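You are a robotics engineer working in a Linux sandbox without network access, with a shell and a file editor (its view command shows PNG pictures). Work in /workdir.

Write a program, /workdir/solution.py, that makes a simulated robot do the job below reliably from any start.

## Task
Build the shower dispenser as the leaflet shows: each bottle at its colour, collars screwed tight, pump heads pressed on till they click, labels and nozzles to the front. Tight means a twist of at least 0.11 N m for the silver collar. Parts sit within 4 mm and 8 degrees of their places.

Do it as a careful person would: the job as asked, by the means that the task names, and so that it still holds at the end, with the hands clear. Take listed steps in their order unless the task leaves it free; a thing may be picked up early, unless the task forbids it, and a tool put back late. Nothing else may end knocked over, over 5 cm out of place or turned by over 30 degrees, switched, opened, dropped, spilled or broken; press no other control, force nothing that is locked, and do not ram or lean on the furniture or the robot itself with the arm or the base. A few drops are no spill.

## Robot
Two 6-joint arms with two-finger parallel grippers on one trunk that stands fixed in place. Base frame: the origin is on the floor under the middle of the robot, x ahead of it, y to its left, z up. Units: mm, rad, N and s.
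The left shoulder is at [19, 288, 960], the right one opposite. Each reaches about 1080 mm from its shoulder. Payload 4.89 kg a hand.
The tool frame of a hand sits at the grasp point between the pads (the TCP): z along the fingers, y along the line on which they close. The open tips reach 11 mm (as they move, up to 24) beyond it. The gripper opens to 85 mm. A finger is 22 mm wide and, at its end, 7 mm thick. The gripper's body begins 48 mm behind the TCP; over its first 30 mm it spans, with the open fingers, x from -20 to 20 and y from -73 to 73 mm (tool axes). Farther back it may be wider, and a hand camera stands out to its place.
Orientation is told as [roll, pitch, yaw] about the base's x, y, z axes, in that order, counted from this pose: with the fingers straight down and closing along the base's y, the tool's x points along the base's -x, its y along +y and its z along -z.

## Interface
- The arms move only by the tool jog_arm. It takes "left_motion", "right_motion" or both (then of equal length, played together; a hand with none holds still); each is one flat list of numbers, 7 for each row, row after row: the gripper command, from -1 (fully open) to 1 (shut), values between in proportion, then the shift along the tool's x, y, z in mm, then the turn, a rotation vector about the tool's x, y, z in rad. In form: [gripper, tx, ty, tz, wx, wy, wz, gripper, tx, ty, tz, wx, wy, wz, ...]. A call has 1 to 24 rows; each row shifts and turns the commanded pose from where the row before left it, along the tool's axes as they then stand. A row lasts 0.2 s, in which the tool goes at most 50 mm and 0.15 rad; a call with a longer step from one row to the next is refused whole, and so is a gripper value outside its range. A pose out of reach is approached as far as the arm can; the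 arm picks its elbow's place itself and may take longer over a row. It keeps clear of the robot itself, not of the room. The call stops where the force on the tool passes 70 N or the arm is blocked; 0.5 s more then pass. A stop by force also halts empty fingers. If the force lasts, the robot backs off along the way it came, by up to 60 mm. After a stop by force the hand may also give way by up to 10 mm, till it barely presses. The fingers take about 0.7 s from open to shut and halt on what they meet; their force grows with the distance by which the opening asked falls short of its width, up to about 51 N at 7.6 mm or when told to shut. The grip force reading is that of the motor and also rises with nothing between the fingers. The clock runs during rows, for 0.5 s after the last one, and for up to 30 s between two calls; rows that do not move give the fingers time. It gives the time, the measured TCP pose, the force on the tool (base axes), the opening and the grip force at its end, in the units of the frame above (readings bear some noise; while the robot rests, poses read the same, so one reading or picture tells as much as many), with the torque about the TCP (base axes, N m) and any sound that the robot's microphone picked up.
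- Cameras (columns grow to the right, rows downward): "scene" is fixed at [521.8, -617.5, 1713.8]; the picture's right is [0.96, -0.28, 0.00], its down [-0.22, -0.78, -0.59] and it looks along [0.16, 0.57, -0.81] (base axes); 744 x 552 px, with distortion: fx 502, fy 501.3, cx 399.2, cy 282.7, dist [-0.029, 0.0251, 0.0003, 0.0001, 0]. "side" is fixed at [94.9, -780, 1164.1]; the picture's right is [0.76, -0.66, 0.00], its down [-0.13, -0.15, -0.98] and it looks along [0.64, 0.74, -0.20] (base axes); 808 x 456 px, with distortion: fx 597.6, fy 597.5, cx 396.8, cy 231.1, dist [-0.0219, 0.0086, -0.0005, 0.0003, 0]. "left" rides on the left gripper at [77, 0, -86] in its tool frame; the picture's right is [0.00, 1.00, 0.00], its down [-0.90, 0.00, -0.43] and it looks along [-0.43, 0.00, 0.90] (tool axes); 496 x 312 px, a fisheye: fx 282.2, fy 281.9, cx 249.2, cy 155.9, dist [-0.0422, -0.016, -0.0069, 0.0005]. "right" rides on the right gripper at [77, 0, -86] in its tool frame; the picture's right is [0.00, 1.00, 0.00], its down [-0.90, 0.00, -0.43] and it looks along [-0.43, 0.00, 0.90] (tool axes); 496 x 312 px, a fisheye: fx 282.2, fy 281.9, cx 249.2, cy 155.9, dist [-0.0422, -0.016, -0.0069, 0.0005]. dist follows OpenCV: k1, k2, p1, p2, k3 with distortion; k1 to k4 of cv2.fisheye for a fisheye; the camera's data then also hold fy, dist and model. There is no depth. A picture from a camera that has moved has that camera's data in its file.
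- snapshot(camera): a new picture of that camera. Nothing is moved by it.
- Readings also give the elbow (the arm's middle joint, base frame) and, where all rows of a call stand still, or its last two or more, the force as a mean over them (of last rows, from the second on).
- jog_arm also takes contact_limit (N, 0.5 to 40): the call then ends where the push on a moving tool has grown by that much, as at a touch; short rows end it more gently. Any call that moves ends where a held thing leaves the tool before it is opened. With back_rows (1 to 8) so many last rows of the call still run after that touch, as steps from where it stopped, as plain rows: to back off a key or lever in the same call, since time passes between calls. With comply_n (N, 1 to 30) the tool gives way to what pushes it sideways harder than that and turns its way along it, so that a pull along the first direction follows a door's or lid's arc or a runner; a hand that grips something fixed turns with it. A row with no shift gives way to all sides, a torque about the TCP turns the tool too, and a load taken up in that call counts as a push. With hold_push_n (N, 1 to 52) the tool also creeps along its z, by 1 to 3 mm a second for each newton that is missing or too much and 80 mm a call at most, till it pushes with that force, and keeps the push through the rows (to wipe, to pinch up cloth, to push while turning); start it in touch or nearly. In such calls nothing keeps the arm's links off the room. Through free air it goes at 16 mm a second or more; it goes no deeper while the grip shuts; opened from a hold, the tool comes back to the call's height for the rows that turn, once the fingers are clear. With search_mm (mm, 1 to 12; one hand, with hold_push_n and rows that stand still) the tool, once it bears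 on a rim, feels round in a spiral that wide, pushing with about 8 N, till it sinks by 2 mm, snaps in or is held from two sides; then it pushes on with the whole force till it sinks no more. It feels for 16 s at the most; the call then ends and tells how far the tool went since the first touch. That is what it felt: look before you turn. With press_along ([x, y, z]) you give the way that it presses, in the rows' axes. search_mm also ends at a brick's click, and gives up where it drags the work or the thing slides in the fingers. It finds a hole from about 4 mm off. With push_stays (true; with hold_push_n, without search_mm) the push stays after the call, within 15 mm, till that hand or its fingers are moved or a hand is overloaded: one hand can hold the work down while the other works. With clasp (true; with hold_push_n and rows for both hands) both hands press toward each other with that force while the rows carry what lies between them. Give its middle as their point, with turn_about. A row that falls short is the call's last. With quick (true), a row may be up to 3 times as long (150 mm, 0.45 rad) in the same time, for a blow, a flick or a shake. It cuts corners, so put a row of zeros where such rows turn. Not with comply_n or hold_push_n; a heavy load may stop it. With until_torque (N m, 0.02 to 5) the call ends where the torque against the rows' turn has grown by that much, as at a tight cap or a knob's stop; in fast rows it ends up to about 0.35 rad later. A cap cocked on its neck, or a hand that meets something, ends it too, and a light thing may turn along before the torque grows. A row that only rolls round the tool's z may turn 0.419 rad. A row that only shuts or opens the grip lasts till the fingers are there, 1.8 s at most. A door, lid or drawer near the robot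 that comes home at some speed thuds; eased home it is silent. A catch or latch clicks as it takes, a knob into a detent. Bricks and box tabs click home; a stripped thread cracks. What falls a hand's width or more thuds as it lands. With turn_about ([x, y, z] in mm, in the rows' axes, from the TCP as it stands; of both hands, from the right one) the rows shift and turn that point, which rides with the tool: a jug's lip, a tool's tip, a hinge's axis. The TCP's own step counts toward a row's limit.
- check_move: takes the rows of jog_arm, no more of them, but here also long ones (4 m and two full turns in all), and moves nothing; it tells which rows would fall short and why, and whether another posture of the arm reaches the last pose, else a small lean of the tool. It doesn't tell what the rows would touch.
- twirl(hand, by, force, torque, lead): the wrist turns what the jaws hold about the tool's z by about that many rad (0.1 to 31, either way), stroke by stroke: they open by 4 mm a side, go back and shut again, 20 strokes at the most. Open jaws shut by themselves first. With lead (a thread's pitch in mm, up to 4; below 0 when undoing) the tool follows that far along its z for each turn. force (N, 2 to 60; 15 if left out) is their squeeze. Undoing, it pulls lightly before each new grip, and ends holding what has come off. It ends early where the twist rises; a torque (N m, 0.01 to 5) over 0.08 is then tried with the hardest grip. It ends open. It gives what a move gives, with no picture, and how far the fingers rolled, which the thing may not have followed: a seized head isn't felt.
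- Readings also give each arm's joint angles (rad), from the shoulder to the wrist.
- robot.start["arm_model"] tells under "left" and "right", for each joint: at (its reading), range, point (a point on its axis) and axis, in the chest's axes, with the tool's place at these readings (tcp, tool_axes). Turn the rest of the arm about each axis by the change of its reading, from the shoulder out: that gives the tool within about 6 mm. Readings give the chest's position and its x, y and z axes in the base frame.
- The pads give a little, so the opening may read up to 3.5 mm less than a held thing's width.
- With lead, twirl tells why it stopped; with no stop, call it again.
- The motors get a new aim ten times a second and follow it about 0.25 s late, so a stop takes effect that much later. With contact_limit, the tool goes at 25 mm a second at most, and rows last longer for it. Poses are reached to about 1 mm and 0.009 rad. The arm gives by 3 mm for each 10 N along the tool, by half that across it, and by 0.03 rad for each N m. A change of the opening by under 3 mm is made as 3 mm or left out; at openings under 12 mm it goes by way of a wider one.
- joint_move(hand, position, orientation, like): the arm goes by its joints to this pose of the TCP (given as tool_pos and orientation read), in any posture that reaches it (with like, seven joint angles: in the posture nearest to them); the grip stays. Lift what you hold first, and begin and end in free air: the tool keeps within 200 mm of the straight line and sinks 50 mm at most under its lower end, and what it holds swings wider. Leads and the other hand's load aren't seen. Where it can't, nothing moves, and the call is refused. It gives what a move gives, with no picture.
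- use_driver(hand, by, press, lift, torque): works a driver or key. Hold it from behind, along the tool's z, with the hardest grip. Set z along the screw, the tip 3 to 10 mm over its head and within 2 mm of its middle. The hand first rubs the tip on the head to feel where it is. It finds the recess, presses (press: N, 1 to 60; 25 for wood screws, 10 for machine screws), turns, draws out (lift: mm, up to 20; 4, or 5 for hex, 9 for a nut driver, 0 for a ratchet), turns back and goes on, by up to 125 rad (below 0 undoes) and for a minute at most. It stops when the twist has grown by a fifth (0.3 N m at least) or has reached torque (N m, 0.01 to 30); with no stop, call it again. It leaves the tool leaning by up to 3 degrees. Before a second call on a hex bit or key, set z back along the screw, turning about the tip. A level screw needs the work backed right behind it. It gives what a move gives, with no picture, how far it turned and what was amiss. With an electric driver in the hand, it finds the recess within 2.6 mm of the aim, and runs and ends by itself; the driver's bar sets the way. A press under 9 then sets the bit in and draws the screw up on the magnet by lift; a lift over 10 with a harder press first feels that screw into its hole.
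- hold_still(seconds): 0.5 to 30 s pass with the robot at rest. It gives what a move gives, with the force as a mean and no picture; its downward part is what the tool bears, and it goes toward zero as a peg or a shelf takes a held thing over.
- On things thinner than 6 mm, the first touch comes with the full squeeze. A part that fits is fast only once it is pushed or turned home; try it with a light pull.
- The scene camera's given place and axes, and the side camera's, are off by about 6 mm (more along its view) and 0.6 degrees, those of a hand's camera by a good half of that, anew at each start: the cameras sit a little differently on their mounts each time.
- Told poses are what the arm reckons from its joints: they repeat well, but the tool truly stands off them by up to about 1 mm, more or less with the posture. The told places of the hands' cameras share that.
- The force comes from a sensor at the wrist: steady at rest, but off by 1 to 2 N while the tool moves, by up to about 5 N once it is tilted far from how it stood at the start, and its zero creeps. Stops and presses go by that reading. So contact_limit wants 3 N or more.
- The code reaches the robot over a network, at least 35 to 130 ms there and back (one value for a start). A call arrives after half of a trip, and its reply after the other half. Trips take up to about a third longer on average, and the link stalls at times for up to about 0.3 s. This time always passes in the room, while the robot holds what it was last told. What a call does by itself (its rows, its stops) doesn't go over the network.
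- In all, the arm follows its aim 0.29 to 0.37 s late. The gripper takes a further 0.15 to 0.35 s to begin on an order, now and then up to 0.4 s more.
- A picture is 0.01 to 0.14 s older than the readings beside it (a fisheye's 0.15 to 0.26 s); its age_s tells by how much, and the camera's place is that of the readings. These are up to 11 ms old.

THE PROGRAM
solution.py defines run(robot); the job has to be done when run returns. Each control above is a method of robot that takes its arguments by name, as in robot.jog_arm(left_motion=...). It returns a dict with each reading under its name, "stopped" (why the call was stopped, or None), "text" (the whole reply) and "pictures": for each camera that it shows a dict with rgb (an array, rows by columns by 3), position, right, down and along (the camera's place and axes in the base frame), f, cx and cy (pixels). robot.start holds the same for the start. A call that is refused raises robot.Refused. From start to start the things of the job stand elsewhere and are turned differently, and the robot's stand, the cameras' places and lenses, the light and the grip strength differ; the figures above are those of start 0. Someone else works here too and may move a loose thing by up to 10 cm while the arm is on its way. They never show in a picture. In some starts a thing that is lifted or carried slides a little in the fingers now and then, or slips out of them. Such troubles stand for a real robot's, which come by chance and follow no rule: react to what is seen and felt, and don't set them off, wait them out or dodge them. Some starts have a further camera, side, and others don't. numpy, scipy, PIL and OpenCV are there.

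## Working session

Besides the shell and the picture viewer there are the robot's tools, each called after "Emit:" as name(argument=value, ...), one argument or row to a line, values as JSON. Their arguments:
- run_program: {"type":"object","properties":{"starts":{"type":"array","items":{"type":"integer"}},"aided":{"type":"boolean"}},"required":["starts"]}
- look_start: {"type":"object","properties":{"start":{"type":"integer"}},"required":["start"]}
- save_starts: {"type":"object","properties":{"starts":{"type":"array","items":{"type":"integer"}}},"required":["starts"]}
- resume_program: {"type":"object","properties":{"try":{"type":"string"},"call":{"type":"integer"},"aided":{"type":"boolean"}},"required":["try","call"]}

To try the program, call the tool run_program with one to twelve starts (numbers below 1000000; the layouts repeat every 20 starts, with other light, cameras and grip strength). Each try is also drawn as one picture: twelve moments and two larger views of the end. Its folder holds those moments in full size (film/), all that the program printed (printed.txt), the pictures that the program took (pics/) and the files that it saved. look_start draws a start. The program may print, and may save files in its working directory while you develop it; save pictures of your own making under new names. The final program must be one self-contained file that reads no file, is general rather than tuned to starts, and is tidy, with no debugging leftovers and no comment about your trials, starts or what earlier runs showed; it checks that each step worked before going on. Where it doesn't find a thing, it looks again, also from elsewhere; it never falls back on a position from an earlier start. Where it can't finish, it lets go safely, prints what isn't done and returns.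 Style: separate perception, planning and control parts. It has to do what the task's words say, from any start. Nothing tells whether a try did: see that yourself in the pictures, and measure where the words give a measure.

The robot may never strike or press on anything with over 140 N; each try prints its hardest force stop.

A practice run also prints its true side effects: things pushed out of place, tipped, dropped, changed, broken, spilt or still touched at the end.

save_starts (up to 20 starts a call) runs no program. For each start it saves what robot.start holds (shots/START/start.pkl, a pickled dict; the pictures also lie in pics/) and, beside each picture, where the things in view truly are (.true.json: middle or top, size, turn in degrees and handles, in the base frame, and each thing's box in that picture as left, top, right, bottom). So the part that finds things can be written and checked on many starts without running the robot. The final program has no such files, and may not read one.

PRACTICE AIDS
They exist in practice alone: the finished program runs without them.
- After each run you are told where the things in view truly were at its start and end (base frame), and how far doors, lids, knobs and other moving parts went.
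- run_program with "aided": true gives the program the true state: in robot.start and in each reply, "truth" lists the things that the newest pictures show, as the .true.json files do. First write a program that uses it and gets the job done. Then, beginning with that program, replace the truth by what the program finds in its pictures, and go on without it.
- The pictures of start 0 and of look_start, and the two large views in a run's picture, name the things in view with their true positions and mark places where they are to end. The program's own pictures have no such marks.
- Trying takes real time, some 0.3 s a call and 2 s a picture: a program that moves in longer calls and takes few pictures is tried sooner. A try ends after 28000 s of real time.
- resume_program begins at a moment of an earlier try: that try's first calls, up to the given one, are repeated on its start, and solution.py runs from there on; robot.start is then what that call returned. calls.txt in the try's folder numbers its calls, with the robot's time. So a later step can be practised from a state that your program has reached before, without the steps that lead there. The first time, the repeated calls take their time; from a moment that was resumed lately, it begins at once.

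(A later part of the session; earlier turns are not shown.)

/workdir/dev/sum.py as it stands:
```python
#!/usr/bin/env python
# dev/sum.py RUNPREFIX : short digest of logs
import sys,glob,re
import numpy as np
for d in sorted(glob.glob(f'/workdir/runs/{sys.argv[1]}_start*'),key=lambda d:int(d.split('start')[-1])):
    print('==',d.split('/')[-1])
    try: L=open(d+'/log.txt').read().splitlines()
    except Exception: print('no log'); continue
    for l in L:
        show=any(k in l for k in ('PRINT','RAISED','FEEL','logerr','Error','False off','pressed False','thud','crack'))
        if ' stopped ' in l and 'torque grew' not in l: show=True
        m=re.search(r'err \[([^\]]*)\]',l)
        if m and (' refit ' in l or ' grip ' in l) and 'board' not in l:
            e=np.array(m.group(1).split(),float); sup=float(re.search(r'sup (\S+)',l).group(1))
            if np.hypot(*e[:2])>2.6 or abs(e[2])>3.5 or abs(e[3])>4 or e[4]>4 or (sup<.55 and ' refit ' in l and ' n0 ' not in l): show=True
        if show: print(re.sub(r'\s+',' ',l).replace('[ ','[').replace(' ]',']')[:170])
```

Emit:
run_program(
  starts=[41,42,43,44,45,46,47,48,49,50],
  aided=true,
)

```text
start 41: the program ran to its end; ended at 719 s after 359 calls; force stops 0; side effects: none; picture: runs/009_start41/film.png
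truly, at the start (base frame, mm): dispenser caddy middle [723.0, 110.0, 857.0], turned -96.0 degrees; green shampoo bottle middle [793.0, 347.0, 899.0], turned -89.0 degrees; white pump middle [807.0, -79.0, 906.0], turned -96.0 degrees; purple conditioner bottle middle [789.0, 507.0, 899.0], turned -89.0 degrees; white pump middle [798.0, -158.0, 906.0], turned -96.0 degrees; orange body wash bottle middle [791.0, 427.0, 899.0], turned -89.0 degrees; white pump middle [790.0, -238.0, 906.0], turned -96.0 degrees; black lock plate middle [701.0, 425.0, 857.0], turned -89.0 degrees; silver collar middle [751.0, -73.0, 855.0], turned -96.0 degrees; black pump head middle [691.0, -67.0, 856.0], turned -6.0 degrees; silver collar middle [742.0, -152.0, 855.0], turned -96.0 degrees; black pump head middle [682.0, -147.0, 856.0], turned -6.0 degrees; silver collar middle [733.0, -232.0, 855.0], turned -96.0 degrees; black pump head middle [673.0, -226.0, 856.0], turned -6.0 degrees; bottle board middle [751.0, 426.0, 846.0], turned -89.0 degrees; UV steriliser start button middle [894.0, 400.0, 868.0], slid to -0.0 (shut 0.0, open 2.0)
truly, at the end (base frame, mm): dispenser caddy middle [674.0, 97.0, 857.0], turned -90.0 degrees; green shampoo bottle middle [674.0, 158.0, 901.0], turned -93.0 degrees; white pump middle [674.0, 158.0, 921.0], turned -90.0 degrees; purple conditioner bottle middle [675.0, 98.0, 901.0], turned -92.0 degrees; white pump middle [675.0, 99.0, 921.0], turned -101.0 degrees; orange body wash bottle middle [675.0, 38.0, 901.0], turned -92.0 degrees; white pump middle [675.0, 38.0, 921.0], turned -91.0 degrees; black lock plate middle [673.0, 97.0, 935.0], turned -90.0 degrees; silver collar middle [674.0, 158.0, 950.0], turned -92.0 degrees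; black pump head middle [663.0, 158.0, 978.0], turned -88.0 degrees; silver collar middle [675.0, 98.0, 950.0], turned -93.0 degrees; black pump head middle [663.0, 98.0, 978.0], turned -89.0 degrees; silver collar middle [675.0, 38.0, 950.0], turned -90.0 degrees; black pump head middle [663.0, 38.0, 978.0], turned -89.0 degrees; bottle board middle [751.0, 426.0, 846.0], turned -89.0 degrees
truly, parts that move: UV steriliser start button slides from 0 (shut) to 2 (open) mm: -0 at the start, -0 to -0 on the way, -0 at the end; UV steriliser lid turns from 0 (shut) to 105 (open) degrees: -0 at the start, -0 to -0 on the way, -0 at the end; wax pot's bail turns from 0 (shut) to 180 (open) degrees: -0 at the start, -0 to -0 on the way, -0 at the end; steamer nozzle turns from 0 (shut) to 30 (open) degrees: -0 at the start, -0 to -0 on the way, -0 at the end; nail drawer slides from 0 (shut) to 360 (open) mm: 0 at the start, 0 to 0 on the way, 0 at the end
The dispenser is built.
t 719 pics 70 real 1285

start 42: the program ran to its end; ended at 690 s after 347 calls; force stops 0; side effects: none; picture: runs/009_start42/film.png
truly, at the start (base frame, mm): dispenser caddy middle [642.0, 84.0, 857.0], turned -92.0 degrees; green shampoo bottle middle [679.0, 279.0, 899.0], turned -84.0 degrees; white pump middle [705.0, -139.0, 906.0], turned -92.0 degrees; purple conditioner bottle middle [668.0, 456.0, 899.0], turned -40.0 degrees; white pump middle [702.0, -219.0, 906.0], turned -92.0 degrees; orange body wash bottle middle [670.0, 358.0, 899.0], turned -84.0 degrees; white pump middle [699.0, -299.0, 906.0], turned -92.0 degrees; black lock plate middle [580.0, 348.0, 857.0], turned -84.0 degrees; silver collar middle [648.0, -137.0, 855.0], turned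 -92.0 degrees; black pump head middle [588.0, -135.0, 856.0], turned -2.0 degrees; silver collar middle [645.0, -216.0, 855.0], turned -92.0 degrees; black pump head middle [592.0, -221.0, 856.0], turned -84.0 degrees; silver collar middle [642.0, -296.0, 855.0], turned -92.0 degrees; black pump head middle [582.0, -295.0, 856.0], turned -2.0 degrees; pump board middle [640.0, -216.0, 878.0], turned -92.0 degrees; wax pot's bail middle [825.0, -380.0, 899.0], turned to -0.0 degrees (shut 0.0, open 180.0)
truly, at the end (base frame, mm): dispenser caddy middle [614.0, 68.0, 857.0], turned -90.0 degrees; green shampoo bottle middle [614.0, 129.0, 901.0], turned -92.0 degrees; white pump middle [614.0, 129.0, 921.0], turned -92.0 degrees; purple conditioner bottle middle [614.0, 68.0, 901.0], turned -92.0 degrees; white pump middle [615.0, 69.0, 921.0], turned -97.0 degrees; orange body wash bottle middle [614.0, 9.0, 901.0], turned -90.0 degrees; white pump middle [614.0, 9.0, 921.0], turned -85.0 degrees; black lock plate middle [613.0, 69.0, 935.0], turned 90.0 degrees; silver collar middle [614.0, 129.0, 950.0], turned -87.0 degrees; black pump head middle [603.0, 129.0, 978.0], turned -88.0 degrees; silver collar middle [614.0, 68.0, 950.0], turned -84.0 degrees; black pump head middle [603.0, 69.0, 978.0], turned -88.0 degrees; silver collar middle [614.0, 9.0, 950.0], turned -85.0 degrees; black pump head middle [603.0, 9.0, 978.0], turned -89.0 degrees; bottle board middle [630.0, 354.0, 846.0], turned -84.0 degrees; pump board middle [640.0, -216.0, 878.0], turned -92.0 degrees
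truly, parts that move: wax pot's bail turns from 0 (shut) to 180 (open) degrees: -0 at the start, -0 to -0 on the way, -0 at the end; make-up drawer slides from 0 (shut) to 360 (open) mm: 0 at the start, 0 to 0 on the way, 0 at the end; UV steriliser start button slides from 0 (shut) to 2 (open) mm: -0 at the start, -0 to -0 on the way, -0 at the end; UV steriliser lid turns from 0 (shut) to 105 (open) degrees: -0 at the start, -0 to -0 on the way, -0 at the end; steamer nozzle turns from 0 (shut) to 30 (open) degrees: -0 at the start, -0 to -0 on the way, -0 at the end; nail drawer slides from 0 (shut) to 360 (open) mm: 0 at the start, 0 to 0 on the way, 0 at the end
The dispenser is built.
t 690 pics 70 real 1149

start 43: the program ran to its end; ended at 718 s after 354 calls; force stops 0; side effects: none; picture: runs/009_start43/film.png
truly, at the start (base frame, mm): dispenser caddy middle [652.0, 107.0, 857.0], turned -114.0 degrees; green shampoo bottle middle [680.0, 323.0, 899.0], turned -91.0 degrees; white pump middle [697.0, -75.0, 906.0], turned -90.0 degrees; purple conditioner bottle middle [682.0, 483.0, 899.0], turned -91.0 degrees; white pump middle [697.0, -155.0, 906.0], turned -90.0 degrees; orange body wash bottle middle [681.0, 403.0, 899.0], turned -91.0 degrees; white pump middle [697.0, -235.0, 906.0], turned -90.0 degrees; black lock plate middle [591.0, 404.0, 857.0], turned -91.0 degrees; silver collar middle [640.0, -75.0, 855.0], turned -90.0 degrees; black pump head middle [580.0, -76.0, 856.0], turned 0.0 degrees; silver collar middle [640.0, -155.0, 855.0], turned -90.0 degrees; black pump head middle [580.0, -156.0, 856.0], turned 0.0 degrees; silver collar middle [640.0, -235.0, 855.0], turned -90.0 degrees; black pump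 head middle [580.0, -236.0, 856.0], turned 0.0 degrees; bottle board middle [641.0, 404.0, 846.0], turned -91.0 degrees; UV steriliser start button middle [794.0, 400.0, 868.0], slid to -0.0 (shut 0.0, open 2.0)
truly, at the end (base frame, mm): dispenser caddy middle [613.0, 117.0, 857.0], turned -90.0 degrees; green shampoo bottle middle [614.0, 177.0, 901.0], turned -92.0 degrees; white pump middle [614.0, 178.0, 921.0], turned -99.0 degrees; purple conditioner bottle middle [613.0, 117.0, 901.0], turned -93.0 degrees; white pump middle [613.0, 117.0, 921.0], turned -94.0 degrees; orange body wash bottle middle [613.0, 57.0, 901.0], turned -93.0 degrees; white pump middle [613.0, 58.0, 921.0], turned -99.0 degrees; black lock plate middle [613.0, 118.0, 935.0], turned -90.0 degrees; silver collar middle [614.0, 177.0, 950.0], turned -88.0 degrees; black pump head middle [602.0, 179.0, 978.0], turned -91.0 degrees; silver collar middle [613.0, 117.0, 950.0], turned -87.0 degrees; black pump head middle [601.0, 117.0, 978.0], turned -89.0 degrees; silver collar middle [613.0, 57.0, 950.0], turned -85.0 degrees; black pump head middle [602.0, 58.0, 978.0], turned -89.0 degrees; bottle board middle [641.0, 404.0, 846.0], turned -91.0 degrees; UV steriliser start button middle [794.0, 400.0, 868.0], slid to -0.0 (shut 0.0, open 2.0)
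truly, parts that move: UV steriliser start button slides from 0 (shut) to 2 (open) mm: -0 at the start, -0 to -0 on the way, -0 at the end; wax pot's bail turns from 0 (shut) to 180 (open) degrees: -0 at the start, -0 to -0 on the way, -0 at the end; nail drawer slides from 0 (shut) to 360 (open) mm: 0 at the start, 0 to 0 on the way, 0 at the end
The dispenser is built.
t 718 pics 70 real 1183

start 44: the program ran to its end; ended at 745 s after 362 calls; force stops 0; side effects: none; picture: runs/009_start44/film.png
truly, at the start (base frame, mm): dispenser caddy middle [669.0, -34.0, 857.0], turned -60.0 degrees; green shampoo bottle middle [728.0, 189.0, 899.0], turned -82.0 degrees; white pump middle [761.0, -226.0, 906.0], turned -91.0 degrees; purple conditioner bottle middle [705.0, 348.0, 899.0], turned -82.0 degrees; white pump middle [759.0, -306.0, 906.0], turned -91.0 degrees; orange body wash bottle middle [731.0, 274.0, 899.0], turned 175.0 degrees; white pump middle [758.0, -386.0, 906.0], turned -91.0 degrees; black lock plate middle [627.0, 256.0, 857.0], turned -82.0 degrees; silver collar middle [704.0, -225.0, 855.0], turned -91.0 degrees; black pump head middle [644.0, -225.0, 856.0], turned -1.0 degrees; silver collar middle [703.0, -305.0, 855.0], turned -91.0 degrees; black pump head middle [642.0, -305.0, 856.0], turned -1.0 degrees; silver collar middle [701.0, -385.0, 855.0], turned -91.0 degrees; black pump head middle [641.0, -385.0, 856.0], turned -1.0 degrees; pump board middle [698.0, -305.0, 878.0], turned -91.0 degrees; bottle board middle [677.0, 263.0, 846.0], turned -82.0 degrees
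truly, at the end (base frame, mm): dispenser caddy middle [668.0, -20.0, 857.0], turned -90.0 degrees; green shampoo bottle middle [668.0, 40.0, 901.0], turned -93.0 degrees; white pump middle [668.0, 41.0, 921.0], turned -76.0 degrees; purple conditioner bottle middle [668.0, -20.0, 901.0], turned -93.0 degrees; white pump middle [667.0, -19.0, 921.0], turned -106.0 degrees; orange body wash bottle middle [667.0, -80.0, 901.0], turned -92.0 degrees; white pump middle [667.0, -80.0, 921.0], turned -95.0 degrees; black lock plate middle [667.0, -19.0, 935.0], turned 90.0 degrees; silver collar middle [668.0, 40.0, 950.0], turned -84.0 degrees; black pump head middle [657.0, 41.0, 978.0], turned -87.0 degrees; silver collar middle [668.0, -20.0, 950.0], turned -91.0 degrees; black pump head middle [656.0, -19.0, 978.0], turned -88.0 degrees; silver collar middle [667.0, -80.0, 950.0], turned -85.0 degrees; black pump head middle [656.0, -80.0, 979.0], turned -88.0 degrees; pump board middle [698.0, -305.0, 878.0], turned -91.0 degrees; bottle board middle [677.0, 263.0, 846.0], turned -82.0 degrees
truly, parts that move: make-up drawer slides from 0 (shut) to 360 (open) mm: 0 at the start, 0 to 0 on the way, 0 at the end; UV steriliser start button slides from 0 (shut) to 2 (open) mm: -0 at the start, -0 to -0 on the way, -0 at the end; wax pot's bail turns from 0 (shut) to 180 (open) degrees: -0 at the start, -0 to -0 on the way, -0 at the end; steamer nozzle turns from 0 (shut) to 30 (open) degrees: -0 at the start, -0 to -0 on the way, -0 at the end; nail drawer slides from 0 (shut) to 360 (open) mm: 0 at the start, 0 to 0 on the way, 0 at the end
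The green bottle did not go home; aiming again.
The dispenser is built.
t 745 pics 74 real 1234

start 45: the program ran to its end; ended at 695 s after 348 calls; force stops 0; side effects: none; picture: runs/009_start45/film.png
truly, at the start (base frame, mm): dispenser caddy middle [578.0, 23.0, 857.0], turned -76.0 degrees; green shampoo bottle middle [628.0, 208.0, 899.0], turned -85.0 degrees; white pump middle [643.0, -182.0, 906.0], turned -87.0 degrees; purple conditioner bottle middle [614.0, 367.0, 899.0], turned -85.0 degrees; white pump middle [646.0, -262.0, 906.0], turned -87.0 degrees; orange body wash bottle middle [621.0, 287.0, 899.0], turned -85.0 degrees; white pump middle [650.0, -342.0, 906.0], turned -87.0 degrees; black lock plate middle [531.0, 280.0, 857.0], turned -85.0 degrees; silver collar middle [586.0, -185.0, 855.0], turned -87.0 degrees; black pump head middle [526.0, -189.0, 856.0], turned 3.0 degrees; silver collar middle [590.0, -265.0, 855.0], turned -87.0 degrees; black pump head middle [510.0, -264.0, 856.0], turned -31.0 degrees; silver collar middle [593.0, -345.0, 855.0], turned -87.0 degrees; black pump head middle [533.0, -348.0, 856.0], turned 3.0 degrees; wax pot's bail middle [775.0, -430.0, 899.0], turned to -0.0 degrees (shut 0.0, open 180.0); pump board middle [585.0, -265.0, 878.0], turned -87.0 degrees
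truly, at the end (base frame, mm): dispenser caddy middle [563.0, 9.0, 857.0], turned -90.0 degrees; green shampoo bottle middle [563.0, 70.0, 901.0], turned -92.0 degrees; white pump middle [562.0, 70.0, 921.0], turned -74.0 degrees; purple conditioner bottle middle [563.0, 10.0, 901.0], turned -92.0 degrees; white pump middle [563.0, 10.0, 921.0], turned -93.0 degrees; orange body wash bottle middle [563.0, -51.0, 901.0], turned -93.0 degrees; white pump middle [563.0, -50.0, 921.0], turned -96.0 degrees; black lock plate middle [562.0, 10.0, 935.0], turned -90.0 degrees; silver collar middle [563.0, 70.0, 950.0], turned -83.0 degrees; black pump head middle [551.0, 70.0, 978.0], turned -89.0 degrees; silver collar middle [563.0, 10.0, 950.0], turned -80.0 degrees; black pump head middle [552.0, -50.0, 978.0], turned -90.0 degrees; silver collar middle [563.0, -51.0, 950.0], turned -80.0 degrees; black pump head middle [552.0, 10.0, 978.0], turned -89.0 degrees; bottle board middle [581.0, 284.0, 846.0], turned -85.0 degrees; pump board middle [585.0, -265.0, 878.0], turned -87.0 degrees
truly, parts that move: wax pot's bail turns from 0 (shut) to 180 (open) degrees: -0 at the start, -0 to -0 on the way, -0 at the end; UV steriliser start button slides from 0 (shut) to 2 (open) mm: -0 at the start, -0 to -0 on the way, -0 at the end; nail drawer slides from 0 (shut) to 360 (open) mm: 0 at the start, 0 to 0 on the way, 0 at the end
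The dispenser is built.
t 695 pics 70 real 1190

start 46: the program ran to its end; ended at 288 s after 125 calls; force stops 1, the hardest at 77 N; side effects: none; picture: runs/009_start46/film.png
truly, at the start (base frame, mm): dispenser caddy middle [634.0, 29.0, 857.0], turned 35.0 degrees; green shampoo bottle middle [689.0, 219.0, 899.0], turned -91.0 degrees; white pump middle [695.0, -164.0, 906.0], turned -94.0 degrees; purple conditioner bottle middle [691.0, 379.0, 899.0], turned -91.0 degrees; white pump middle [689.0, -244.0, 906.0], turned -94.0 degrees; orange body wash bottle middle [690.0, 299.0, 899.0], turned -91.0 degrees; white pump middle [683.0, -324.0, 906.0], turned -94.0 degrees; black lock plate middle [600.0, 300.0, 857.0], turned -91.0 degrees; silver collar middle [638.0, -160.0, 855.0], turned -94.0 degrees; black pump head middle [578.0, -157.0, 856.0], turned -4.0 degrees; silver collar middle [632.0, -240.0, 855.0], turned -94.0 degrees; black pump head middle [572.0, -236.0, 856.0], turned -4.0 degrees; silver collar middle [626.0, -319.0, 855.0], turned -94.0 degrees; black pump head middle [566.0, -316.0, 856.0], turned -4.0 degrees; pump board middle [627.0, -239.0, 878.0], turned -94.0 degrees; bottle board middle [650.0, 299.0, 846.0], turned -91.0 degrees
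truly, at the end (base frame, mm): dispenser caddy middle [619.0, 29.0, 857.0], turned -90.0 degrees; green shampoo bottle middle [618.0, 89.0, 901.0], turned -90.0 degrees; white pump middle [695.0, -164.0, 906.0], turned -94.0 degrees; purple conditioner bottle middle [618.0, 29.0, 901.0], turned -90.0 degrees; white pump middle [689.0, -244.0, 906.0], turned -94.0 degrees; orange body wash bottle middle [619.0, -32.0, 901.0], turned -90.0 degrees; white pump middle [683.0, -324.0, 906.0], turned -94.0 degrees; black lock plate middle [617.0, 30.0, 935.0], turned 90.0 degrees; silver collar middle [638.0, -160.0, 855.0], turned -94.0 degrees; black pump head middle [578.0, -157.0, 856.0], turned -4.0 degrees; silver collar middle [632.0, -240.0, 855.0], turned -94.0 degrees; black pump head middle [572.0, -236.0, 856.0], turned -4.0 degrees; silver collar middle [626.0, -319.0, 855.0], turned -94.0 degrees; black pump head middle [566.0, -316.0, 856.0], turned -4.0 degrees; bottle board middle [650.0, 299.0, 846.0], turned -91.0 degrees; pump board middle [627.0, -239.0, 878.0], turned -94.0 degrees
truly, parts that move: wax pot's bail turns from 0 (shut) to 180 (open) degrees: -0 at the start, -0 to -0 on the way, -0 at the end; make-up drawer slides from 0 (shut) to 360 (open) mm: 0 at the start, 0 to 0 on the way, 0 at the end; UV steriliser start button slides from 0 (shut) to 2 (open) mm: -0 at the start, -0 to -0 on the way, -0 at the end; UV steriliser lid turns from 0 (shut) to 105 (open) degrees: -0 at the start, -0 to -0 on the way, -0 at the end
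Looking again: the lock plate does not sit right.
Stopped: the left arm was stopped on its way: stopped in row 4 (left hand): the force on the tool passed its limit at 77 N (the readings are from after the stop); the commanded pose is now the measured one. Not done: the lock plate, the pumps, the collars, the pump heads.
t 288 pics 38 real 373

start 47: the program ran to its end; ended at 278 s after 135 calls; force stops 0; side effects: none; picture: runs/009_start47/film.png
truly, at the start (base frame, mm): dispenser caddy middle [580.0, 24.0, 857.0], turned 26.0 degrees; green shampoo bottle middle [639.0, 226.0, 899.0], turned -93.0 degrees; white pump middle [647.0, -177.0, 906.0], turned -89.0 degrees; purple conditioner bottle middle [648.0, 386.0, 899.0], turned -93.0 degrees; white pump middle [648.0, -257.0, 906.0], turned -89.0 degrees; orange body wash bottle middle [644.0, 306.0, 899.0], turned -93.0 degrees; white pump middle [650.0, -336.0, 906.0], turned -89.0 degrees; black lock plate middle [554.0, 311.0, 857.0], turned -93.0 degrees; silver collar middle [590.0, -178.0, 855.0], turned -89.0 degrees; black pump head middle [530.0, -181.0, 856.0], turned 1.0 degrees; silver collar middle [591.0, -258.0, 855.0], turned -89.0 degrees; black pump head middle [532.0, -261.0, 856.0], turned 1.0 degrees; silver collar middle [593.0, -338.0, 855.0], turned -89.0 degrees; black pump head middle [533.0, -341.0, 856.0], turned 1.0 degrees; bottle board middle [604.0, 308.0, 846.0], turned -93.0 degrees; pump board middle [586.0, -258.0, 878.0], turned -89.0 degrees
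truly, at the end (base frame, mm): dispenser caddy middle [574.0, 25.0, 857.0], turned -90.0 degrees; green shampoo bottle middle [575.0, 85.0, 901.0], turned -91.0 degrees; white pump middle [647.0, -177.0, 906.0], turned -89.0 degrees; purple conditioner bottle middle [574.0, -35.0, 901.0], turned -91.0 degrees; white pump middle [648.0, -257.0, 906.0], turned -89.0 degrees; orange body wash bottle middle [644.0, 306.0, 899.0], turned -93.0 degrees; white pump middle [650.0, -336.0, 906.0], turned -89.0 degrees; black lock plate middle [554.0, 311.0, 857.0], turned -93.0 degrees; silver collar middle [590.0, -178.0, 855.0], turned -89.0 degrees; black pump head middle [530.0, -181.0, 856.0], turned 1.0 degrees; silver collar middle [591.0, -258.0, 855.0], turned -89.0 degrees; black pump head middle [532.0, -261.0, 856.0], turned 1.0 degrees; silver collar middle [593.0, -338.0, 855.0], turned -89.0 degrees; black pump head middle [533.0, -341.0, 856.0], turned 1.0 degrees; bottle board middle [604.0, 308.0, 846.0], turned -93.0 degrees; pump board middle [586.0, -258.0, 878.0], turned -89.0 degrees
truly, parts that move: UV steriliser start button slides from 0 (shut) to 2 (open) mm: -0 at the start, -0 to -0 on the way, -0 at the end; wax pot's bail turns from 0 (shut) to 180 (open) degrees: -0 at the start, -0 to -0 on the way, -0 at the end; make-up drawer slides from 0 (shut) to 360 (open) mm: 0 at the start, 0 to 0 on the way, 0 at the end; UV steriliser lid turns from 0 (shut) to 105 (open) degrees: -0 at the start, -0 to -0 on the way, -0 at the end
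Looking again: the caddy is not where it was.
Looking again: the purple bottle is not where it was.
Stopped: no purple bottle was found. Not done: the bottles, the lock plate, the pumps, the collars, the pump heads.
t 278 pics 52 real 334

start 48: the program ran to its end; ended at 754 s after 361 calls; force stops 0; side effects: none; picture: runs/009_start48/film.png
truly, at the start (base frame, mm): dispenser caddy middle [638.0, -41.0, 857.0], turned -175.0 degrees; green shampoo bottle middle [691.0, 239.0, 899.0], turned -89.0 degrees; white pump middle [705.0, -160.0, 906.0], turned -87.0 degrees; purple conditioner bottle middle [680.0, 417.0, 899.0], turned -136.0 degrees; white pump middle [710.0, -240.0, 906.0], turned -87.0 degrees; orange body wash bottle middle [690.0, 319.0, 899.0], turned -89.0 degrees; white pump middle [715.0, -320.0, 906.0], turned -87.0 degrees; black lock plate middle [600.0, 318.0, 857.0], turned -89.0 degrees; silver collar middle [648.0, -164.0, 855.0], turned -87.0 degrees; black pump head middle [589.0, -168.0, 856.0], turned 3.0 degrees; silver collar middle [653.0, -244.0, 855.0], turned -87.0 degrees; black pump head middle [593.0, -248.0, 856.0], turned 3.0 degrees; silver collar middle [658.0, -323.0, 855.0], turned -87.0 degrees; black pump head middle [598.0, -328.0, 856.0], turned 3.0 degrees; pump board middle [648.0, -244.0, 878.0], turned -87.0 degrees; bottle board middle [650.0, 318.0, 846.0], turned -89.0 degrees
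truly, at the end (base frame, mm): dispenser caddy middle [624.0, 36.0, 857.0], turned -91.0 degrees; green shampoo bottle middle [625.0, 97.0, 901.0], turned -93.0 degrees; white pump middle [625.0, 97.0, 921.0], turned -103.0 degrees; purple conditioner bottle middle [624.0, 37.0, 901.0], turned -92.0 degrees; white pump middle [624.0, 37.0, 921.0], turned -83.0 degrees; orange body wash bottle middle [624.0, -23.0, 901.0], turned -91.0 degrees; white pump middle [624.0, -22.0, 921.0], turned -89.0 degrees; black lock plate middle [625.0, 38.0, 935.0], turned -91.0 degrees; silver collar middle [625.0, 97.0, 950.0], turned 139.0 degrees; black pump head middle [614.0, 97.0, 978.0], turned -89.0 degrees; silver collar middle [624.0, 37.0, 950.0], turned -80.0 degrees; black pump head middle [613.0, 37.0, 978.0], turned -89.0 degrees; silver collar middle [624.0, -23.0, 950.0], turned -119.0 degrees; black pump head middle [612.0, -22.0, 978.0], turned -89.0 degrees; bottle board middle [650.0, 318.0, 846.0], turned -89.0 degrees; pump board middle [648.0, -244.0, 878.0], turned -87.0 degrees
truly, parts that move: wax pot's bail turns from 0 (shut) to 180 (open) degrees: -0 at the start, -0 to -0 on the way, -0 at the end; make-up drawer slides from 0 (shut) to 360 (open) mm: 0 at the start, 0 to 0 on the way, 0 at the end; UV steriliser start button slides from 0 (shut) to 2 (open) mm: -0 at the start, -0 to -0 on the way, -0 at the end; UV steriliser lid turns from 0 (shut) to 105 (open) degrees: -0 at the start, -0 to -0 on the way, -0 at the end; steamer nozzle turns from 0 (shut) to 30 (open) degrees: -0 at the start, -0 to -0 on the way, -0 at the end; nail drawer slides from 0 (shut) to 360 (open) mm: 0 at the start, 0 to 0 on the way, 0 at the end
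The dispenser is built.
t 754 pics 72 real 1369

start 49: the program ran to its end; ended at 738 s after 361 calls; force stops 0; side effects: none; picture: runs/009_start49/film.png
truly, at the start (base frame, mm): dispenser caddy middle [688.0, -22.0, 857.0], turned 16.0 degrees; green shampoo bottle middle [732.0, 173.0, 899.0], turned -91.0 degrees; white pump middle [744.0, -190.0, 906.0], turned -86.0 degrees; purple conditioner bottle middle [725.0, 317.0, 899.0], turned 107.0 degrees; white pump middle [750.0, -269.0, 906.0], turned -86.0 degrees; orange body wash bottle middle [748.0, 245.0, 899.0], turned 114.0 degrees; white pump middle [756.0, -349.0, 906.0], turned -86.0 degrees; black lock plate middle [643.0, 254.0, 857.0], turned -91.0 degrees; silver collar middle [687.0, -194.0, 855.0], turned -86.0 degrees; black pump head middle [627.0, -200.0, 856.0], turned 4.0 degrees; silver collar middle [693.0, -274.0, 855.0], turned -86.0 degrees; black pump head middle [633.0, -279.0, 856.0], turned 4.0 degrees; silver collar middle [699.0, -353.0, 855.0], turned -86.0 degrees; black pump head middle [639.0, -359.0, 856.0], turned 4.0 degrees; pump board middle [688.0, -274.0, 878.0], turned -86.0 degrees; bottle board middle [693.0, 253.0, 846.0], turned -91.0 degrees
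truly, at the end (base frame, mm): dispenser caddy middle [671.0, -10.0, 857.0], turned -90.0 degrees; green shampoo bottle middle [672.0, 50.0, 901.0], turned -93.0 degrees; white pump middle [671.0, 50.0, 921.0], turned -88.0 degrees; purple conditioner bottle middle [671.0, -9.0, 901.0], turned -90.0 degrees; white pump middle [671.0, -8.0, 921.0], turned -98.0 degrees; orange body wash bottle middle [671.0, -69.0, 901.0], turned -91.0 degrees; white pump middle [671.0, -69.0, 921.0], turned -88.0 degrees; black lock plate middle [670.0, -9.0, 935.0], turned 90.0 degrees; silver collar middle [672.0, 50.0, 950.0], turned -78.0 degrees; black pump head middle [660.0, 50.0, 978.0], turned -89.0 degrees; silver collar middle [671.0, -9.0, 950.0], turned -77.0 degrees; black pump head middle [660.0, -8.0, 978.0], turned -88.0 degrees; silver collar middle [671.0, -69.0, 950.0], turned -82.0 degrees; black pump head middle [660.0, -69.0, 978.0], turned -89.0 degrees; pump board middle [688.0, -274.0, 878.0], turned -86.0 degrees; bottle board middle [693.0, 253.0, 846.0], turned -91.0 degrees
truly, parts that move: make-up drawer slides from 0 (shut) to 360 (open) mm: 0 at the start, 0 to 0 on the way, 0 at the end; UV steriliser start button slides from 0 (shut) to 2 (open) mm: -0 at the start, -0 to -0 on the way, -0 at the end; UV steriliser lid turns from 0 (shut) to 105 (open) degrees: -0 at the start, -0 to -0 on the way, -0 at the end; wax pot's bail turns from 0 (shut) to 180 (open) degrees: -0 at the start, -0 to -0 on the way, -0 at the end; steamer nozzle turns from 0 (shut) to 30 (open) degrees: -0 at the start, -0 to -0 on the way, -0 at the end; nail drawer slides from 0 (shut) to 360 (open) mm: 0 at the start, 0 to 0 on the way, 0 at the end
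The dispenser is built.
t 738 pics 73 real 1174

start 50: the program ran to its end; ended at 259 s after 127 calls; force stops 0; side effects: none; picture: runs/009_start50/film.png
truly, at the start (base frame, mm): dispenser caddy middle [595.0, 100.0, 857.0], turned 120.0 degrees; green shampoo bottle middle [636.0, 332.0, 899.0], turned -86.0 degrees; white pump middle [643.0, -81.0, 906.0], turned -88.0 degrees; purple conditioner bottle middle [625.0, 492.0, 899.0], turned -86.0 degrees; white pump middle [647.0, -161.0, 906.0], turned -88.0 degrees; orange body wash bottle middle [630.0, 412.0, 899.0], turned -86.0 degrees; white pump middle [650.0, -241.0, 906.0], turned -88.0 degrees; black lock plate middle [541.0, 406.0, 857.0], turned -86.0 degrees; silver collar middle [586.0, -83.0, 855.0], turned -88.0 degrees; black pump head middle [526.0, -87.0, 856.0], turned 2.0 degrees; silver collar middle [590.0, -163.0, 855.0], turned -88.0 degrees; black pump head middle [530.0, -167.0, 856.0], turned 2.0 degrees; silver collar middle [593.0, -243.0, 855.0], turned -88.0 degrees; black pump head middle [533.0, -247.0, 856.0], turned 2.0 degrees; UV steriliser start button middle [744.0, 400.0, 868.0], slid to -0.0 (shut 0.0, open 2.0); bottle board middle [590.0, 409.0, 846.0], turned -86.0 degrees
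truly, at the end (base frame, mm): dispenser caddy middle [567.0, 123.0, 857.0], turned -90.0 degrees; green shampoo bottle middle [566.0, 183.0, 901.0], turned -90.0 degrees; white pump middle [643.0, -81.0, 906.0], turned -88.0 degrees; purple conditioner bottle middle [568.0, 63.0, 901.0], turned -90.0 degrees; white pump middle [647.0, -161.0, 906.0], turned -88.0 degrees; orange body wash bottle middle [630.0, 412.0, 899.0], turned -86.0 degrees; white pump middle [650.0, -241.0, 906.0], turned -88.0 degrees; black lock plate middle [541.0, 406.0, 857.0], turned -86.0 degrees; silver collar middle [586.0, -83.0, 855.0], turned -88.0 degrees; black pump head middle [526.0, -87.0, 856.0], turned 2.0 degrees; silver collar middle [590.0, -163.0, 855.0], turned -88.0 degrees; black pump head middle [530.0, -167.0, 856.0], turned 2.0 degrees; silver collar middle [593.0, -243.0, 855.0], turned -88.0 degrees; black pump head middle [533.0, -247.0, 856.0], turned 2.0 degrees; bottle board middle [590.0, 409.0, 846.0], turned -86.0 degrees; UV steriliser start button middle [744.0, 400.0, 868.0], slid to -0.0 (shut 0.0, open 2.0)
truly, parts that move: UV steriliser start button slides from 0 (shut) to 2 (open) mm: -0 at the start, -0 to -0 on the way, -0 at the end; wax pot's bail turns from 0 (shut) to 180 (open) degrees: -0 at the start, -0 to -0 on the way, -0 at the end; make-up drawer slides from 0 (shut) to 360 (open) mm: 0 at the start, 0 to 0 on the way, 0 at the end; UV steriliser lid turns from 0 (shut) to 105 (open) degrees: -0 at the start, -0 to -0 on the way, -0 at the end
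Looking again: the purple bottle is not where it was.
Stopped: no purple bottle was found. Not done: the bottles, the lock plate, the pumps, the collars, the pump heads.
t 258 pics 48 real 304
```

```bash
cd /workdir
dev/sum.py 009
```

```text
== 009_start41
712s PRINT The dispenser is built.
== 009_start42
684s PRINT The dispenser is built.
== 009_start43
712s PRINT The dispenser is built.
== 009_start44
79s #14 refit caddy sup 0.48 n180 d [-0.1 0.3 0.] -0.9 err [-0.6 1.8 -0.3 -0.6 0.]
97s #15 refit caddy sup 0.66 n307 d [-3.5 0.6 0.] 0.2 err [-4.4 0.9 2.3 -0.1 0.]
135s lowered green bottle False off [0.3 -1. -2.5] F [-0.7 0.5 4.1]
135s PRINT The green bottle did not go home; aiming again.
148s #24 refit caddy sup 0.61 n442 d [-1.1 -1. 0.] -3.1 err [0.3 -60.4 -0.3 -0. 0.]
148s #24 refit caddy sup 0.35 n541 d [-5.3 1.5 0.] -4.7 err [6.5 -120.1 -0.3 5.5 0.]
231s #34 refit orange bottle sup 0.71 n154 d [0.8 0.3 0.] -4.1 err [0.1 0.4 -0.3 -4.2 0.]
251s #37 refit orange bottle top sup 1.00 n33 d [-0. -0.1 0.] 0.0 err [0.2 0.3 -0.3 -4.5 0.]
350s #52 refit orange bottle top sup 0.98 n28 d [0.5 0.2 0.] 0.0 err [-0.6 0.8 -0.3 -4.4 0.]
459s #58 refit collar sup 0.72 n90 d [-0.7 0.2 0.] -0.6 err [-2.7 1.7 -0.3 -0. 0.]
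549s #61 refit collar sup 0.73 n90 d [-0.6 0.2 0.] -0.8 err [-2.4 1.7 -0.3 0. 0.]
641s #65 grip pump head w 22.3 sup 0.72 d [0.3 -0. 0.6] [0. 4. -6.1] prior err [-0.2 0.3 0.1 -9.3 1.]
739s PRINT The dispenser is built.
== 009_start45
689s PRINT The dispenser is built.
== 009_start46
78s #14 refit caddy sup 0.44 n179 d [-0.1 -1.1 0.] 0.1 err [-1.2 -2. -0.4 0.2 0.]
179s #26 refit orange bottle sup 0.45 n156 d [-1.6 -1. 0.] 1.2 err [-1.9 -0.9 -0.1 0.4 0.]
233s #33 refit orange bottle top sup 0.00 n0 d [0. 0. 0.] 0.0 err [-2.8 -1.8 -0.1 0.2 0.]
256s FEEL [619.7 32.4 954.5] None
264s PRINT Looking again: the lock plate does not sit right.
280s #38 refit lock plate sup 0.57 n157 d [-0.8 -0.6 0.] -0.2 err [9.8 -16. -82.6 0.1 15.]
281s stopped stopped in row 4 (left hand): the force on the tool passed its limit at 77 N (the readings are from after the stop); the commanded pose is n
281s take RAISED Trouble('the left arm was stopped on its way: stopped in row 4 (left hand): the force on the tool passed its limit at 77 N (the readings are from afte
281s PRINT Stopped: the left arm was stopped on its way: stopped in row 4 (left hand): the force on the tool passed its limit at 77 N (the readings are from after the sto
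== 009_start47
72s #13 refit caddy sup 0.23 n285 d [2. 0.1 0.] 0.1 err [21. 65.6 -0.6 1.2 0.]
72s take RAISED Upset('the caddy is not where it was')
72s PRINT Looking again: the caddy is not where it was.
82s #16 refit caddy sup 0.71 n772 d [-0.6 0.1 0.] 0.2 err [-54.7 -25.5 -0.6 0.3 0.]
82s #16 refit caddy sup 0.69 n919 d [-0.8 -0.3 0.] 0.2 err [53.9 25.8 -0.6 0.3 0.]
165s #27 refit orange bottle sup 0.65 n96 d [-0.1 0.4 0.] -3.0 err [3.1 79.9 -0.6 -0.2 0.]
170s #28 refit orange bottle sup 0.48 n107 d [0.2 -0.5 0.] 0.4 err [3.3 79.4 -0.6 0.2 0.]
177s #29 grip orange bottle w 45.2 sup 0.44 d [-0.1 0. 1.2] [0. 0.3 0.] prior err [-70.2 -340.3 113.2 2.8 0.]
192s #30 refit orange bottle sup 0.50 n151 d [0.2 0.6 0.] 5.0 err [-70.2 -341.2 1.4 7.7 0.]
198s #31 refit purple bottle sup 0.05 n201 d [1.3 2.3 0.] 1.7 err [75.1 422.9 -2.6 1.3 0.]
198s take RAISED Upset('the purple bottle is not where it was')
198s PRINT Looking again: the purple bottle is not where it was.
273s PRINT Stopped: no purple bottle was found. Not done: the bottles, the lock plate, the pumps, the collars, the pump heads.
== 009_start48
748s PRINT The dispenser is built.
== 009_start49
353s #51 grip pump w 12.0 sup 0.50 d [-2.5 0. 0.7] [0. -1. 0.] prior err [-2.9 1.7 0.1 0. 0.]
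732s PRINT The dispenser is built.
== 009_start50
146s #23 refit orange bottle sup 0.72 n98 d [0.1 -0.2 0.] -0.5 err [-4.6 79.5 -0. 0.3 0.]
152s #24 refit orange bottle sup 0.66 n112 d [0.1 -0. 0.] -0.4 err [-4.6 79.5 -0. -0.1 0.]
158s #25 grip orange bottle w 45.2 sup 0.62 d [-2.6 -0. -0.1] [0. -1.4 -0.] prior err [-64.7 -349.3 112.7 -4. 0.]
174s #26 refit orange bottle sup 0.60 n155 d [0.5 0.2 0.] 1.8 err [-61.9 -348.8 1.9 -2.4 0.]
180s #27 refit purple bottle sup 0.06 n202 d [-0.4 -1.6 0.] 0.0 err [57.4 427.3 -2. 5. 0.]
180s take RAISED Upset('the purple bottle is not where it was')
180s PRINT Looking again: the purple bottle is not where it was.
254s PRINT Stopped: no purple bottle was found. Not done: the bottles, the lock plate, the pumps, the collars, the pump heads.
```

```bash
cd /workdir && sed -E 's/ +/ /g' runs/009_start46/log.txt | cut -c1-170 | awk 'NR<=3 || NR>=9'; echo; sed -E 's/ +/ /g' runs/009_start44/log.txt | cut -c1-170 | awk 'NR<=2 || (NR>=9 && NR<=36)'; grep -h counter runs/009*/log.txt | sed -E 's/ +/ /g'| cut -c1-150
```

```text
61s #12 refit board sup 0.68 n658 d [-3.5 4.6 0. ] 0.1 err [ 22.8 538.1 -0.4 3. 0. ]
61s #12 refit board sup 0.86 n605 d [0.7 4.4 0. ] 0.1 err [-0.2 -1.2 -0.4 -0.4 0. ]
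61s #12 recognise green bottle ['[688.3 218.2 845.6] -0 t0 err [-0.7 -0.8 -0.4 0.8 0. ]']
61s counter 837.5859343397981 ['err [ 22.8 538.1 -0.4 3. 0. ]', 'err [-0.2 -1.2 -0.4 -0.4 0. ]']
61s tags ['green', 'purple', 'orange'] [633.6 28.6 837.6] 35.0
73s #13 refit caddy sup 0.63 n288 d [-0.7 -0.5 0. ] 0.0 err [-1.1 -0.9 -0.4 0.1 0. ]
78s #14 refit caddy sup 0.44 n179 d [-0.1 -1.1 0. ] 0.1 err [-1.2 -2. -0.4 0.2 0. ]
80s took caddy w 72.0 yaw 35 at [632.6 28.5 867.2]
99s #15 refit caddy sup 0.82 n307 d [-1.3 -1.1 0. ] -0.1 err [-1.7 0.3 -0.3 -0. 0. ]
99s tags ['green', 'purple', 'orange'] [617.3 28.3 837.7] -90.0
112s #18 recognise lock plate ['[599.5 299.9 853.3] 89 t0 err [-0.5 -0.1 -1.7 0.1 0. ]']
112s #18 recognise green bottle ['[687.9 218.5 845.6] -2 t0 err [-1.1 -0.5 -0.4 -0.9 0. ]']
112s #18 recognise purple bottle ['[690.3 378. 845.6] -0 t0 err [-0.7 -1. -0.4 0.6 0. ]']
112s #18 recognise orange bottle ['[688. 298.4 845.6] -0 t0 err [-2. -0.6 -0.4 0.9 0. ]']
123s #19 refit green bottle sup 0.88 n201 d [0.5 0.2 0. ] 1.1 err [-0.6 -0.3 -0.4 0.1 0. ]
129s #20 refit green bottle sup 0.68 n214 d [ 0.1 -1. 0. ] -0.9 err [-0.5 -1.3 -0.4 -0.7 0. ]
131s took green bottle w 45.2 yaw 90 at [688.3 218.9 929.6]
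134s #21 refit caddy sup 0.75 n144 d [1.5 0.5 0. ] -0.0 err [-0.2 0.7 -0.3 -0. 0. ]
134s #21 grip green bottle w 45.2 sup 0.74 d [0.7 0. 2.4] [0. 0.9 0. ] prior err [-0.8 0. -0. 0.6 1. ]
138s lowered green bottle True off [ 0.5 -0.7 0.5] F [0.5 0.4 1.7]
146s #22 refit caddy sup 0.86 n253 d [-0.9 0.4 0. ] 0.1 err [-1.1 1.2 -0.3 0.1 0. ]
146s #22 refit green bottle sup 0.84 n156 d [-0.2 -0.7 0. ] -1.3 err [-1.8 -0.2 -0.5 -1.3 0. ]
152s #23 refit orange bottle sup 0.68 n203 d [1. 0.1 0. ] -0.7 err [-0.9 -0.5 -0.4 0.2 0. ]
157s #24 refit orange bottle sup 0.58 n214 d [0.1 1.3 0. ] 1.3 err [-0.8 0.7 -0.4 1.5 0. ]
159s took orange bottle w 45.2 yaw -91 at [689.7 298.5 929. ]
163s #25 refit caddy sup 0.76 n153 d [ 0.3 -0.9 0. ] 0.2 err [-0.8 0.3 -0.3 0.2 0. ]
163s #25 grip orange bottle w 45.2 sup 0.45 d [1. 0. 1.1] [ 0. -0.1 0. ] prior err [-0.1 -0.3 -0.4 -0. 0. ]
172s lowered orange bottle True off [ 1.3 -0.7 -0.1] F [0.6 0.3 2. ]
179s #26 refit caddy sup 0.89 n179 d [0.1 0.5 0. ] -0.1 err [-0.8 0.8 -0.3 0.2 0. ]
179s #26 refit orange bottle sup 0.45 n156 d [-1.6 -1. 0. ] 1.2 err [-1.9 -0.9 -0.1 0.4 0. ]
185s #27 refit purple bottle sup 0.87 n202 d [0.6 0.7 0. ] -0.7 err [-0.1 -0.3 -0.4 -0.2 0. ]
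191s #28 refit purple bottle sup 0.79 n214 d [ 0.1 -1.1 0. ] -0.2 err [ 0. -1.4 -0.4 -0.3 0. ]
193s took purple bottle w 45.2 yaw 89 at [690.8 378.2 930. ]
198s #29 refit caddy sup 0.85 n110 d [0.3 0.2 0. ] 0.0 err [-0.5 1. -0.3 0.2 0. ]
198s #29 grip purple bottle w 45.2 sup 0.76 d [0.7 0. 2.1] [-0. 0.7 -0. ] prior err [ 0. -0. -0.3 0. 0. ]
206s lowered purple bottle True off [-0.5 -0.2 -0.1] F [ 0.3 -0.1 1.4]
214s #30 refit caddy sup 0.86 n130 d [-0.7 -0.8 0. ] 0.0 err [-1.2 0.2 -0.3 0.2 0. ]
214s #30 refit purple bottle sup 0.85 n156 d [-0.8 -0.2 0. ] -1.7 err [-1.4 -0.2 -0.3 -2.5 0. ]
219s #31 refit lock plate sup 0.97 n308 d [0. 0.4 0. ] 0.0 err [-0.4 0.3 -1.7 0.2 0. ]
224s #32 refit lock plate sup 0.98 n248 d [ 0.3 -0.2 0. ] -0.1 err [-0.2 0.1 -1.7 0.1 0. ]
226s took lock plate w 40.0 yaw 89 at [599.7 300. 874.3]
233s #33 refit caddy sup 0.91 n63 d [-0.3 -0.2 0. ] -0.2 err [-1.5 -0.1 -0.3 -0. 0. ]
233s #33 grip lock plate w 40.0 sup 0.76 d [ 0. -0. 0.8] [-0. -0.3 -0. ] prior err [-0.2 -0. -1.4 -0.5 0. ]
233s #33 refit green bottle top sup 1.00 n33 d [-0.2 1.3 0. ] 0.0 err [-2.3 -0.1 -0.5 -1.3 0. ]
233s #33 refit purple bottle top sup 1.00 n33 d [0.2 1.4 0. ] 0.0 err [-1.5 0.9 -0.3 -2.7 0. ]
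233s #33 refit orange bottle top sup 0.00 n0 d [0. 0. 0.] 0.0 err [-2.8 -1.8 -0.1 0.2 0. ]
256s FEEL [619.7 32.4 954.5] None
256s lowered lock plate True off [2.2 4.1 0.8] F [ 0.7 -2.4 8.9]
264s #34 refit caddy sup 0.88 n88 d [-0. 0.1 0. ] 0.1 err [-1.6 0. -0.3 0.1 0. ]
264s #34 refit lock plate sup 0.86 n201 d [ 0.1 -3.4 -2.3] 0.3 err [-0.3 -0.1 -2.6 0.4 0. ]
264s PRINT Looking again: the lock plate does not sit right.
274s #37 recognise lock plate ['[654.6 11.5 849.4] 90 t0 err [ 34.6 -15.5 -83.6 0.3 0. ]']
280s #38 refit lock plate sup 0.57 n157 d [-0.8 -0.6 0. ] -0.2 err [ 9.8 -16. -82.6 0.1 15. ]
281s stopped stopped in row 4 (left hand): the force on the tool passed its limit at 77 N (the readings are from after the stop); the commanded pose is n
281s take RAISED Trouble('the left arm was stopped on its way: stopped in row 4 (left hand): the force on the tool passed its limit at 77 N (the readings are from afte
281s PRINT Stopped: the left arm was stopped on its way: stopped in row 4 (left hand): the force on the tool passed its limit at 77 N (the readings are from after the sto

63s #12 refit board sup 0.72 n572 d [-2. 3.9 0. ] -0.2 err [-20.7 568.6 -0.3 9.1 0. ]
63s #12 refit board sup 0.89 n618 d [-4.4 1.6 0. ] 0.5 err [-1.6 0.6 -0.3 -0.2 0. ]
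63s counter 837.6867484095337 ['err [-20.7 568.6 -0.3 9.1 0. ]', 'err [-1.6 0.6 -0.3 -0.2 0. ]']
63s tags ['green', 'purple', 'orange'] [668.8 -33.4 837.7] -60.0
74s #13 refit caddy sup 0.78 n287 d [-0.3 0.9 0. ] 0.0 err [-0.5 1.5 -0.3 0.3 0. ]
79s #14 refit caddy sup 0.48 n180 d [-0.1 0.3 0. ] -0.9 err [-0.6 1.8 -0.3 -0.6 0. ]
82s took caddy w 72.0 yaw -60 at [668.9 -32.7 867.6]
97s #15 refit caddy sup 0.66 n307 d [-3.5 0.6 0. ] 0.2 err [-4.4 0.9 2.3 -0.1 0. ]
97s tags ['green', 'purple', 'orange'] [663.6 -20.1 840.3] -90.0
111s #18 recognise lock plate ['[627.7 255.7 855.4] 98 t0 err [ 0.7 -0.3 0.4 0.2 0. ]']
111s #18 recognise green bottle ['[728.7 189. 845.7] 5 t0 err [ 0.7 -0. -0.3 -3.3 0. ]']
111s #18 recognise purple bottle ['[705.7 347.6 845.7] 8 t0 err [ 0.7 -0.4 -0.3 0.3 0. ]']
111s #18 recognise orange bottle ['[730.3 274.4 845.7] 86 t0 err [-0.7 0.4 -0.3 1.3 0. ]']
119s #19 refit green bottle sup 0.82 n202 d [-0.2 -0.4 0. ] 3.9 err [ 0.4 -0.4 -0.3 0.6 0. ]
125s #20 refit green bottle sup 0.79 n203 d [ 0.3 -0.1 0. ] -0.0 err [ 0.7 -0.4 -0.3 0.6 0. ]
127s took green bottle w 45.2 yaw -81 at [728.4 188.1 928.7]
130s #21 refit caddy sup 0.72 n66 d [ 2.7 -0.3 0. ] -1.3 err [-1.6 0.6 2.3 -1.5 0. ]
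130s #21 grip green bottle w 45.2 sup 0.66 d [ 0.7 -0. 1.1] [ 0. 1. -0.] prior err [ 0.1 -0.3 -0.6 -0. 0. ]
135s lowered green bottle False off [ 0.3 -1. -2.5] F [-0.7 0.5 4.1]
135s PRINT The green bottle did not go home; aiming again.
148s #24 refit caddy sup 0.96 n456 d [-0.9 -0.4 0. ] 0.3 err [ 0.5 -0.2 -0.3 -0.2 0. ]
148s #24 refit caddy sup 0.61 n442 d [-1.1 -1. 0. ] -3.1 err [ 0.3 -60.4 -0.3 -0. 0. ]
148s #24 refit caddy sup 0.35 n541 d [-5.3 1.5 0. ] -4.7 err [ 6.5 -120.1 -0.3 5.5 0. ]
151s #25 refit caddy sup 0.83 n64 d [ 0.4 -0.5 0. ] -0.1 err [ 0.9 -0.7 -0.3 -0.3 0. ]
151s #25 grip green bottle w 45.2 sup 0.63 d [ 1.2 -0. 1.3] [0. 1.4 0. ] prior err [-0. -0.4 -0.5 -0.1 1. ]
156s lowered green bottle True off [0.6 0.5 0. ] F [-0.1 0. 1.7]
163s #26 refit caddy sup 0.98 n252 d [-0.3 0.6 0. ] 0.3 err [ 0.6 -0.1 -0.3 0.1 0. ]
163s #26 refit green bottle sup 0.93 n154 d [0.3 0.3 0. ] -0.3 err [ 0.5 -0.3 -0.3 -0.2 0. ]
169s #27 refit purple bottle sup 0.95 n201 d [-0.2 -0.4 0. ] -0.2 err [ 0.5 -0.9 -0.3 0.1 0. ]
175s #28 refit purple bottle sup 0.85 n204 d [ 0.3 -0. 0. ] 0.3 err [ 0.8 -0.9 -0.3 0.5 0. ]
62s counter 837.9932195557283 ['err [ 14.9 578.1 -0. 7. 0. ]', 'err [-1. -1.1 -0. -0.3 0. ]']
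60s counter 838.2777038639338 ['err [ -9.7 570.5 0.3 8.3 0. ]', 'err [-0.2 -1.3 0.3 -0.4 0. ]']
62s counter 837.557306714117 ['err [ 5.1 559.2 -0.4 -0.8 0. ]', 'err [-0.9 -0.8 -0.4 -0. 0. ]']
63s counter 837.6867484095337 ['err [-20.7 568.6 -0.3 9.1 0. ]', 'err [-1.6 0.6 -0.3 -0.2 0. ]']
61s counter 838.83087099873 ['err [ -4.8 549.8 0.8 2. 0. ]', 'err [-0.7 -0.7 0.8 -0.5 0. ]']
61s counter 837.5859343397981 ['err [ 22.8 538.1 -0.4 3. 0. ]', 'err [-0.2 -1.2 -0.4 -0.4 0. ]']
61s counter 837.3829919368784 ['err [ 16.8 566. -0.6 -3.8 0. ]', 'err [-0.6 -0.1 -0.6 0.4 0. ]']
60s counter 837.5998806513448 ['err [ 2.2 562.6 -0.4 -2.3 0. ]', 'err [ 0.1 -0.6 -0.4 0.4 0. ]']
62s counter 837.9016634727832 ['err [ 5.6 526.3 -0.1 -4.9 0. ]', 'err [-0.4 0.2 -0.1 0.3 0. ]']
61s counter 837.9598311957482 ['err [ 1.1 0.8 -0. -0.1 0. ]', 'err [ -5.9 -572.9 -0. -1.5 0. ]']
```

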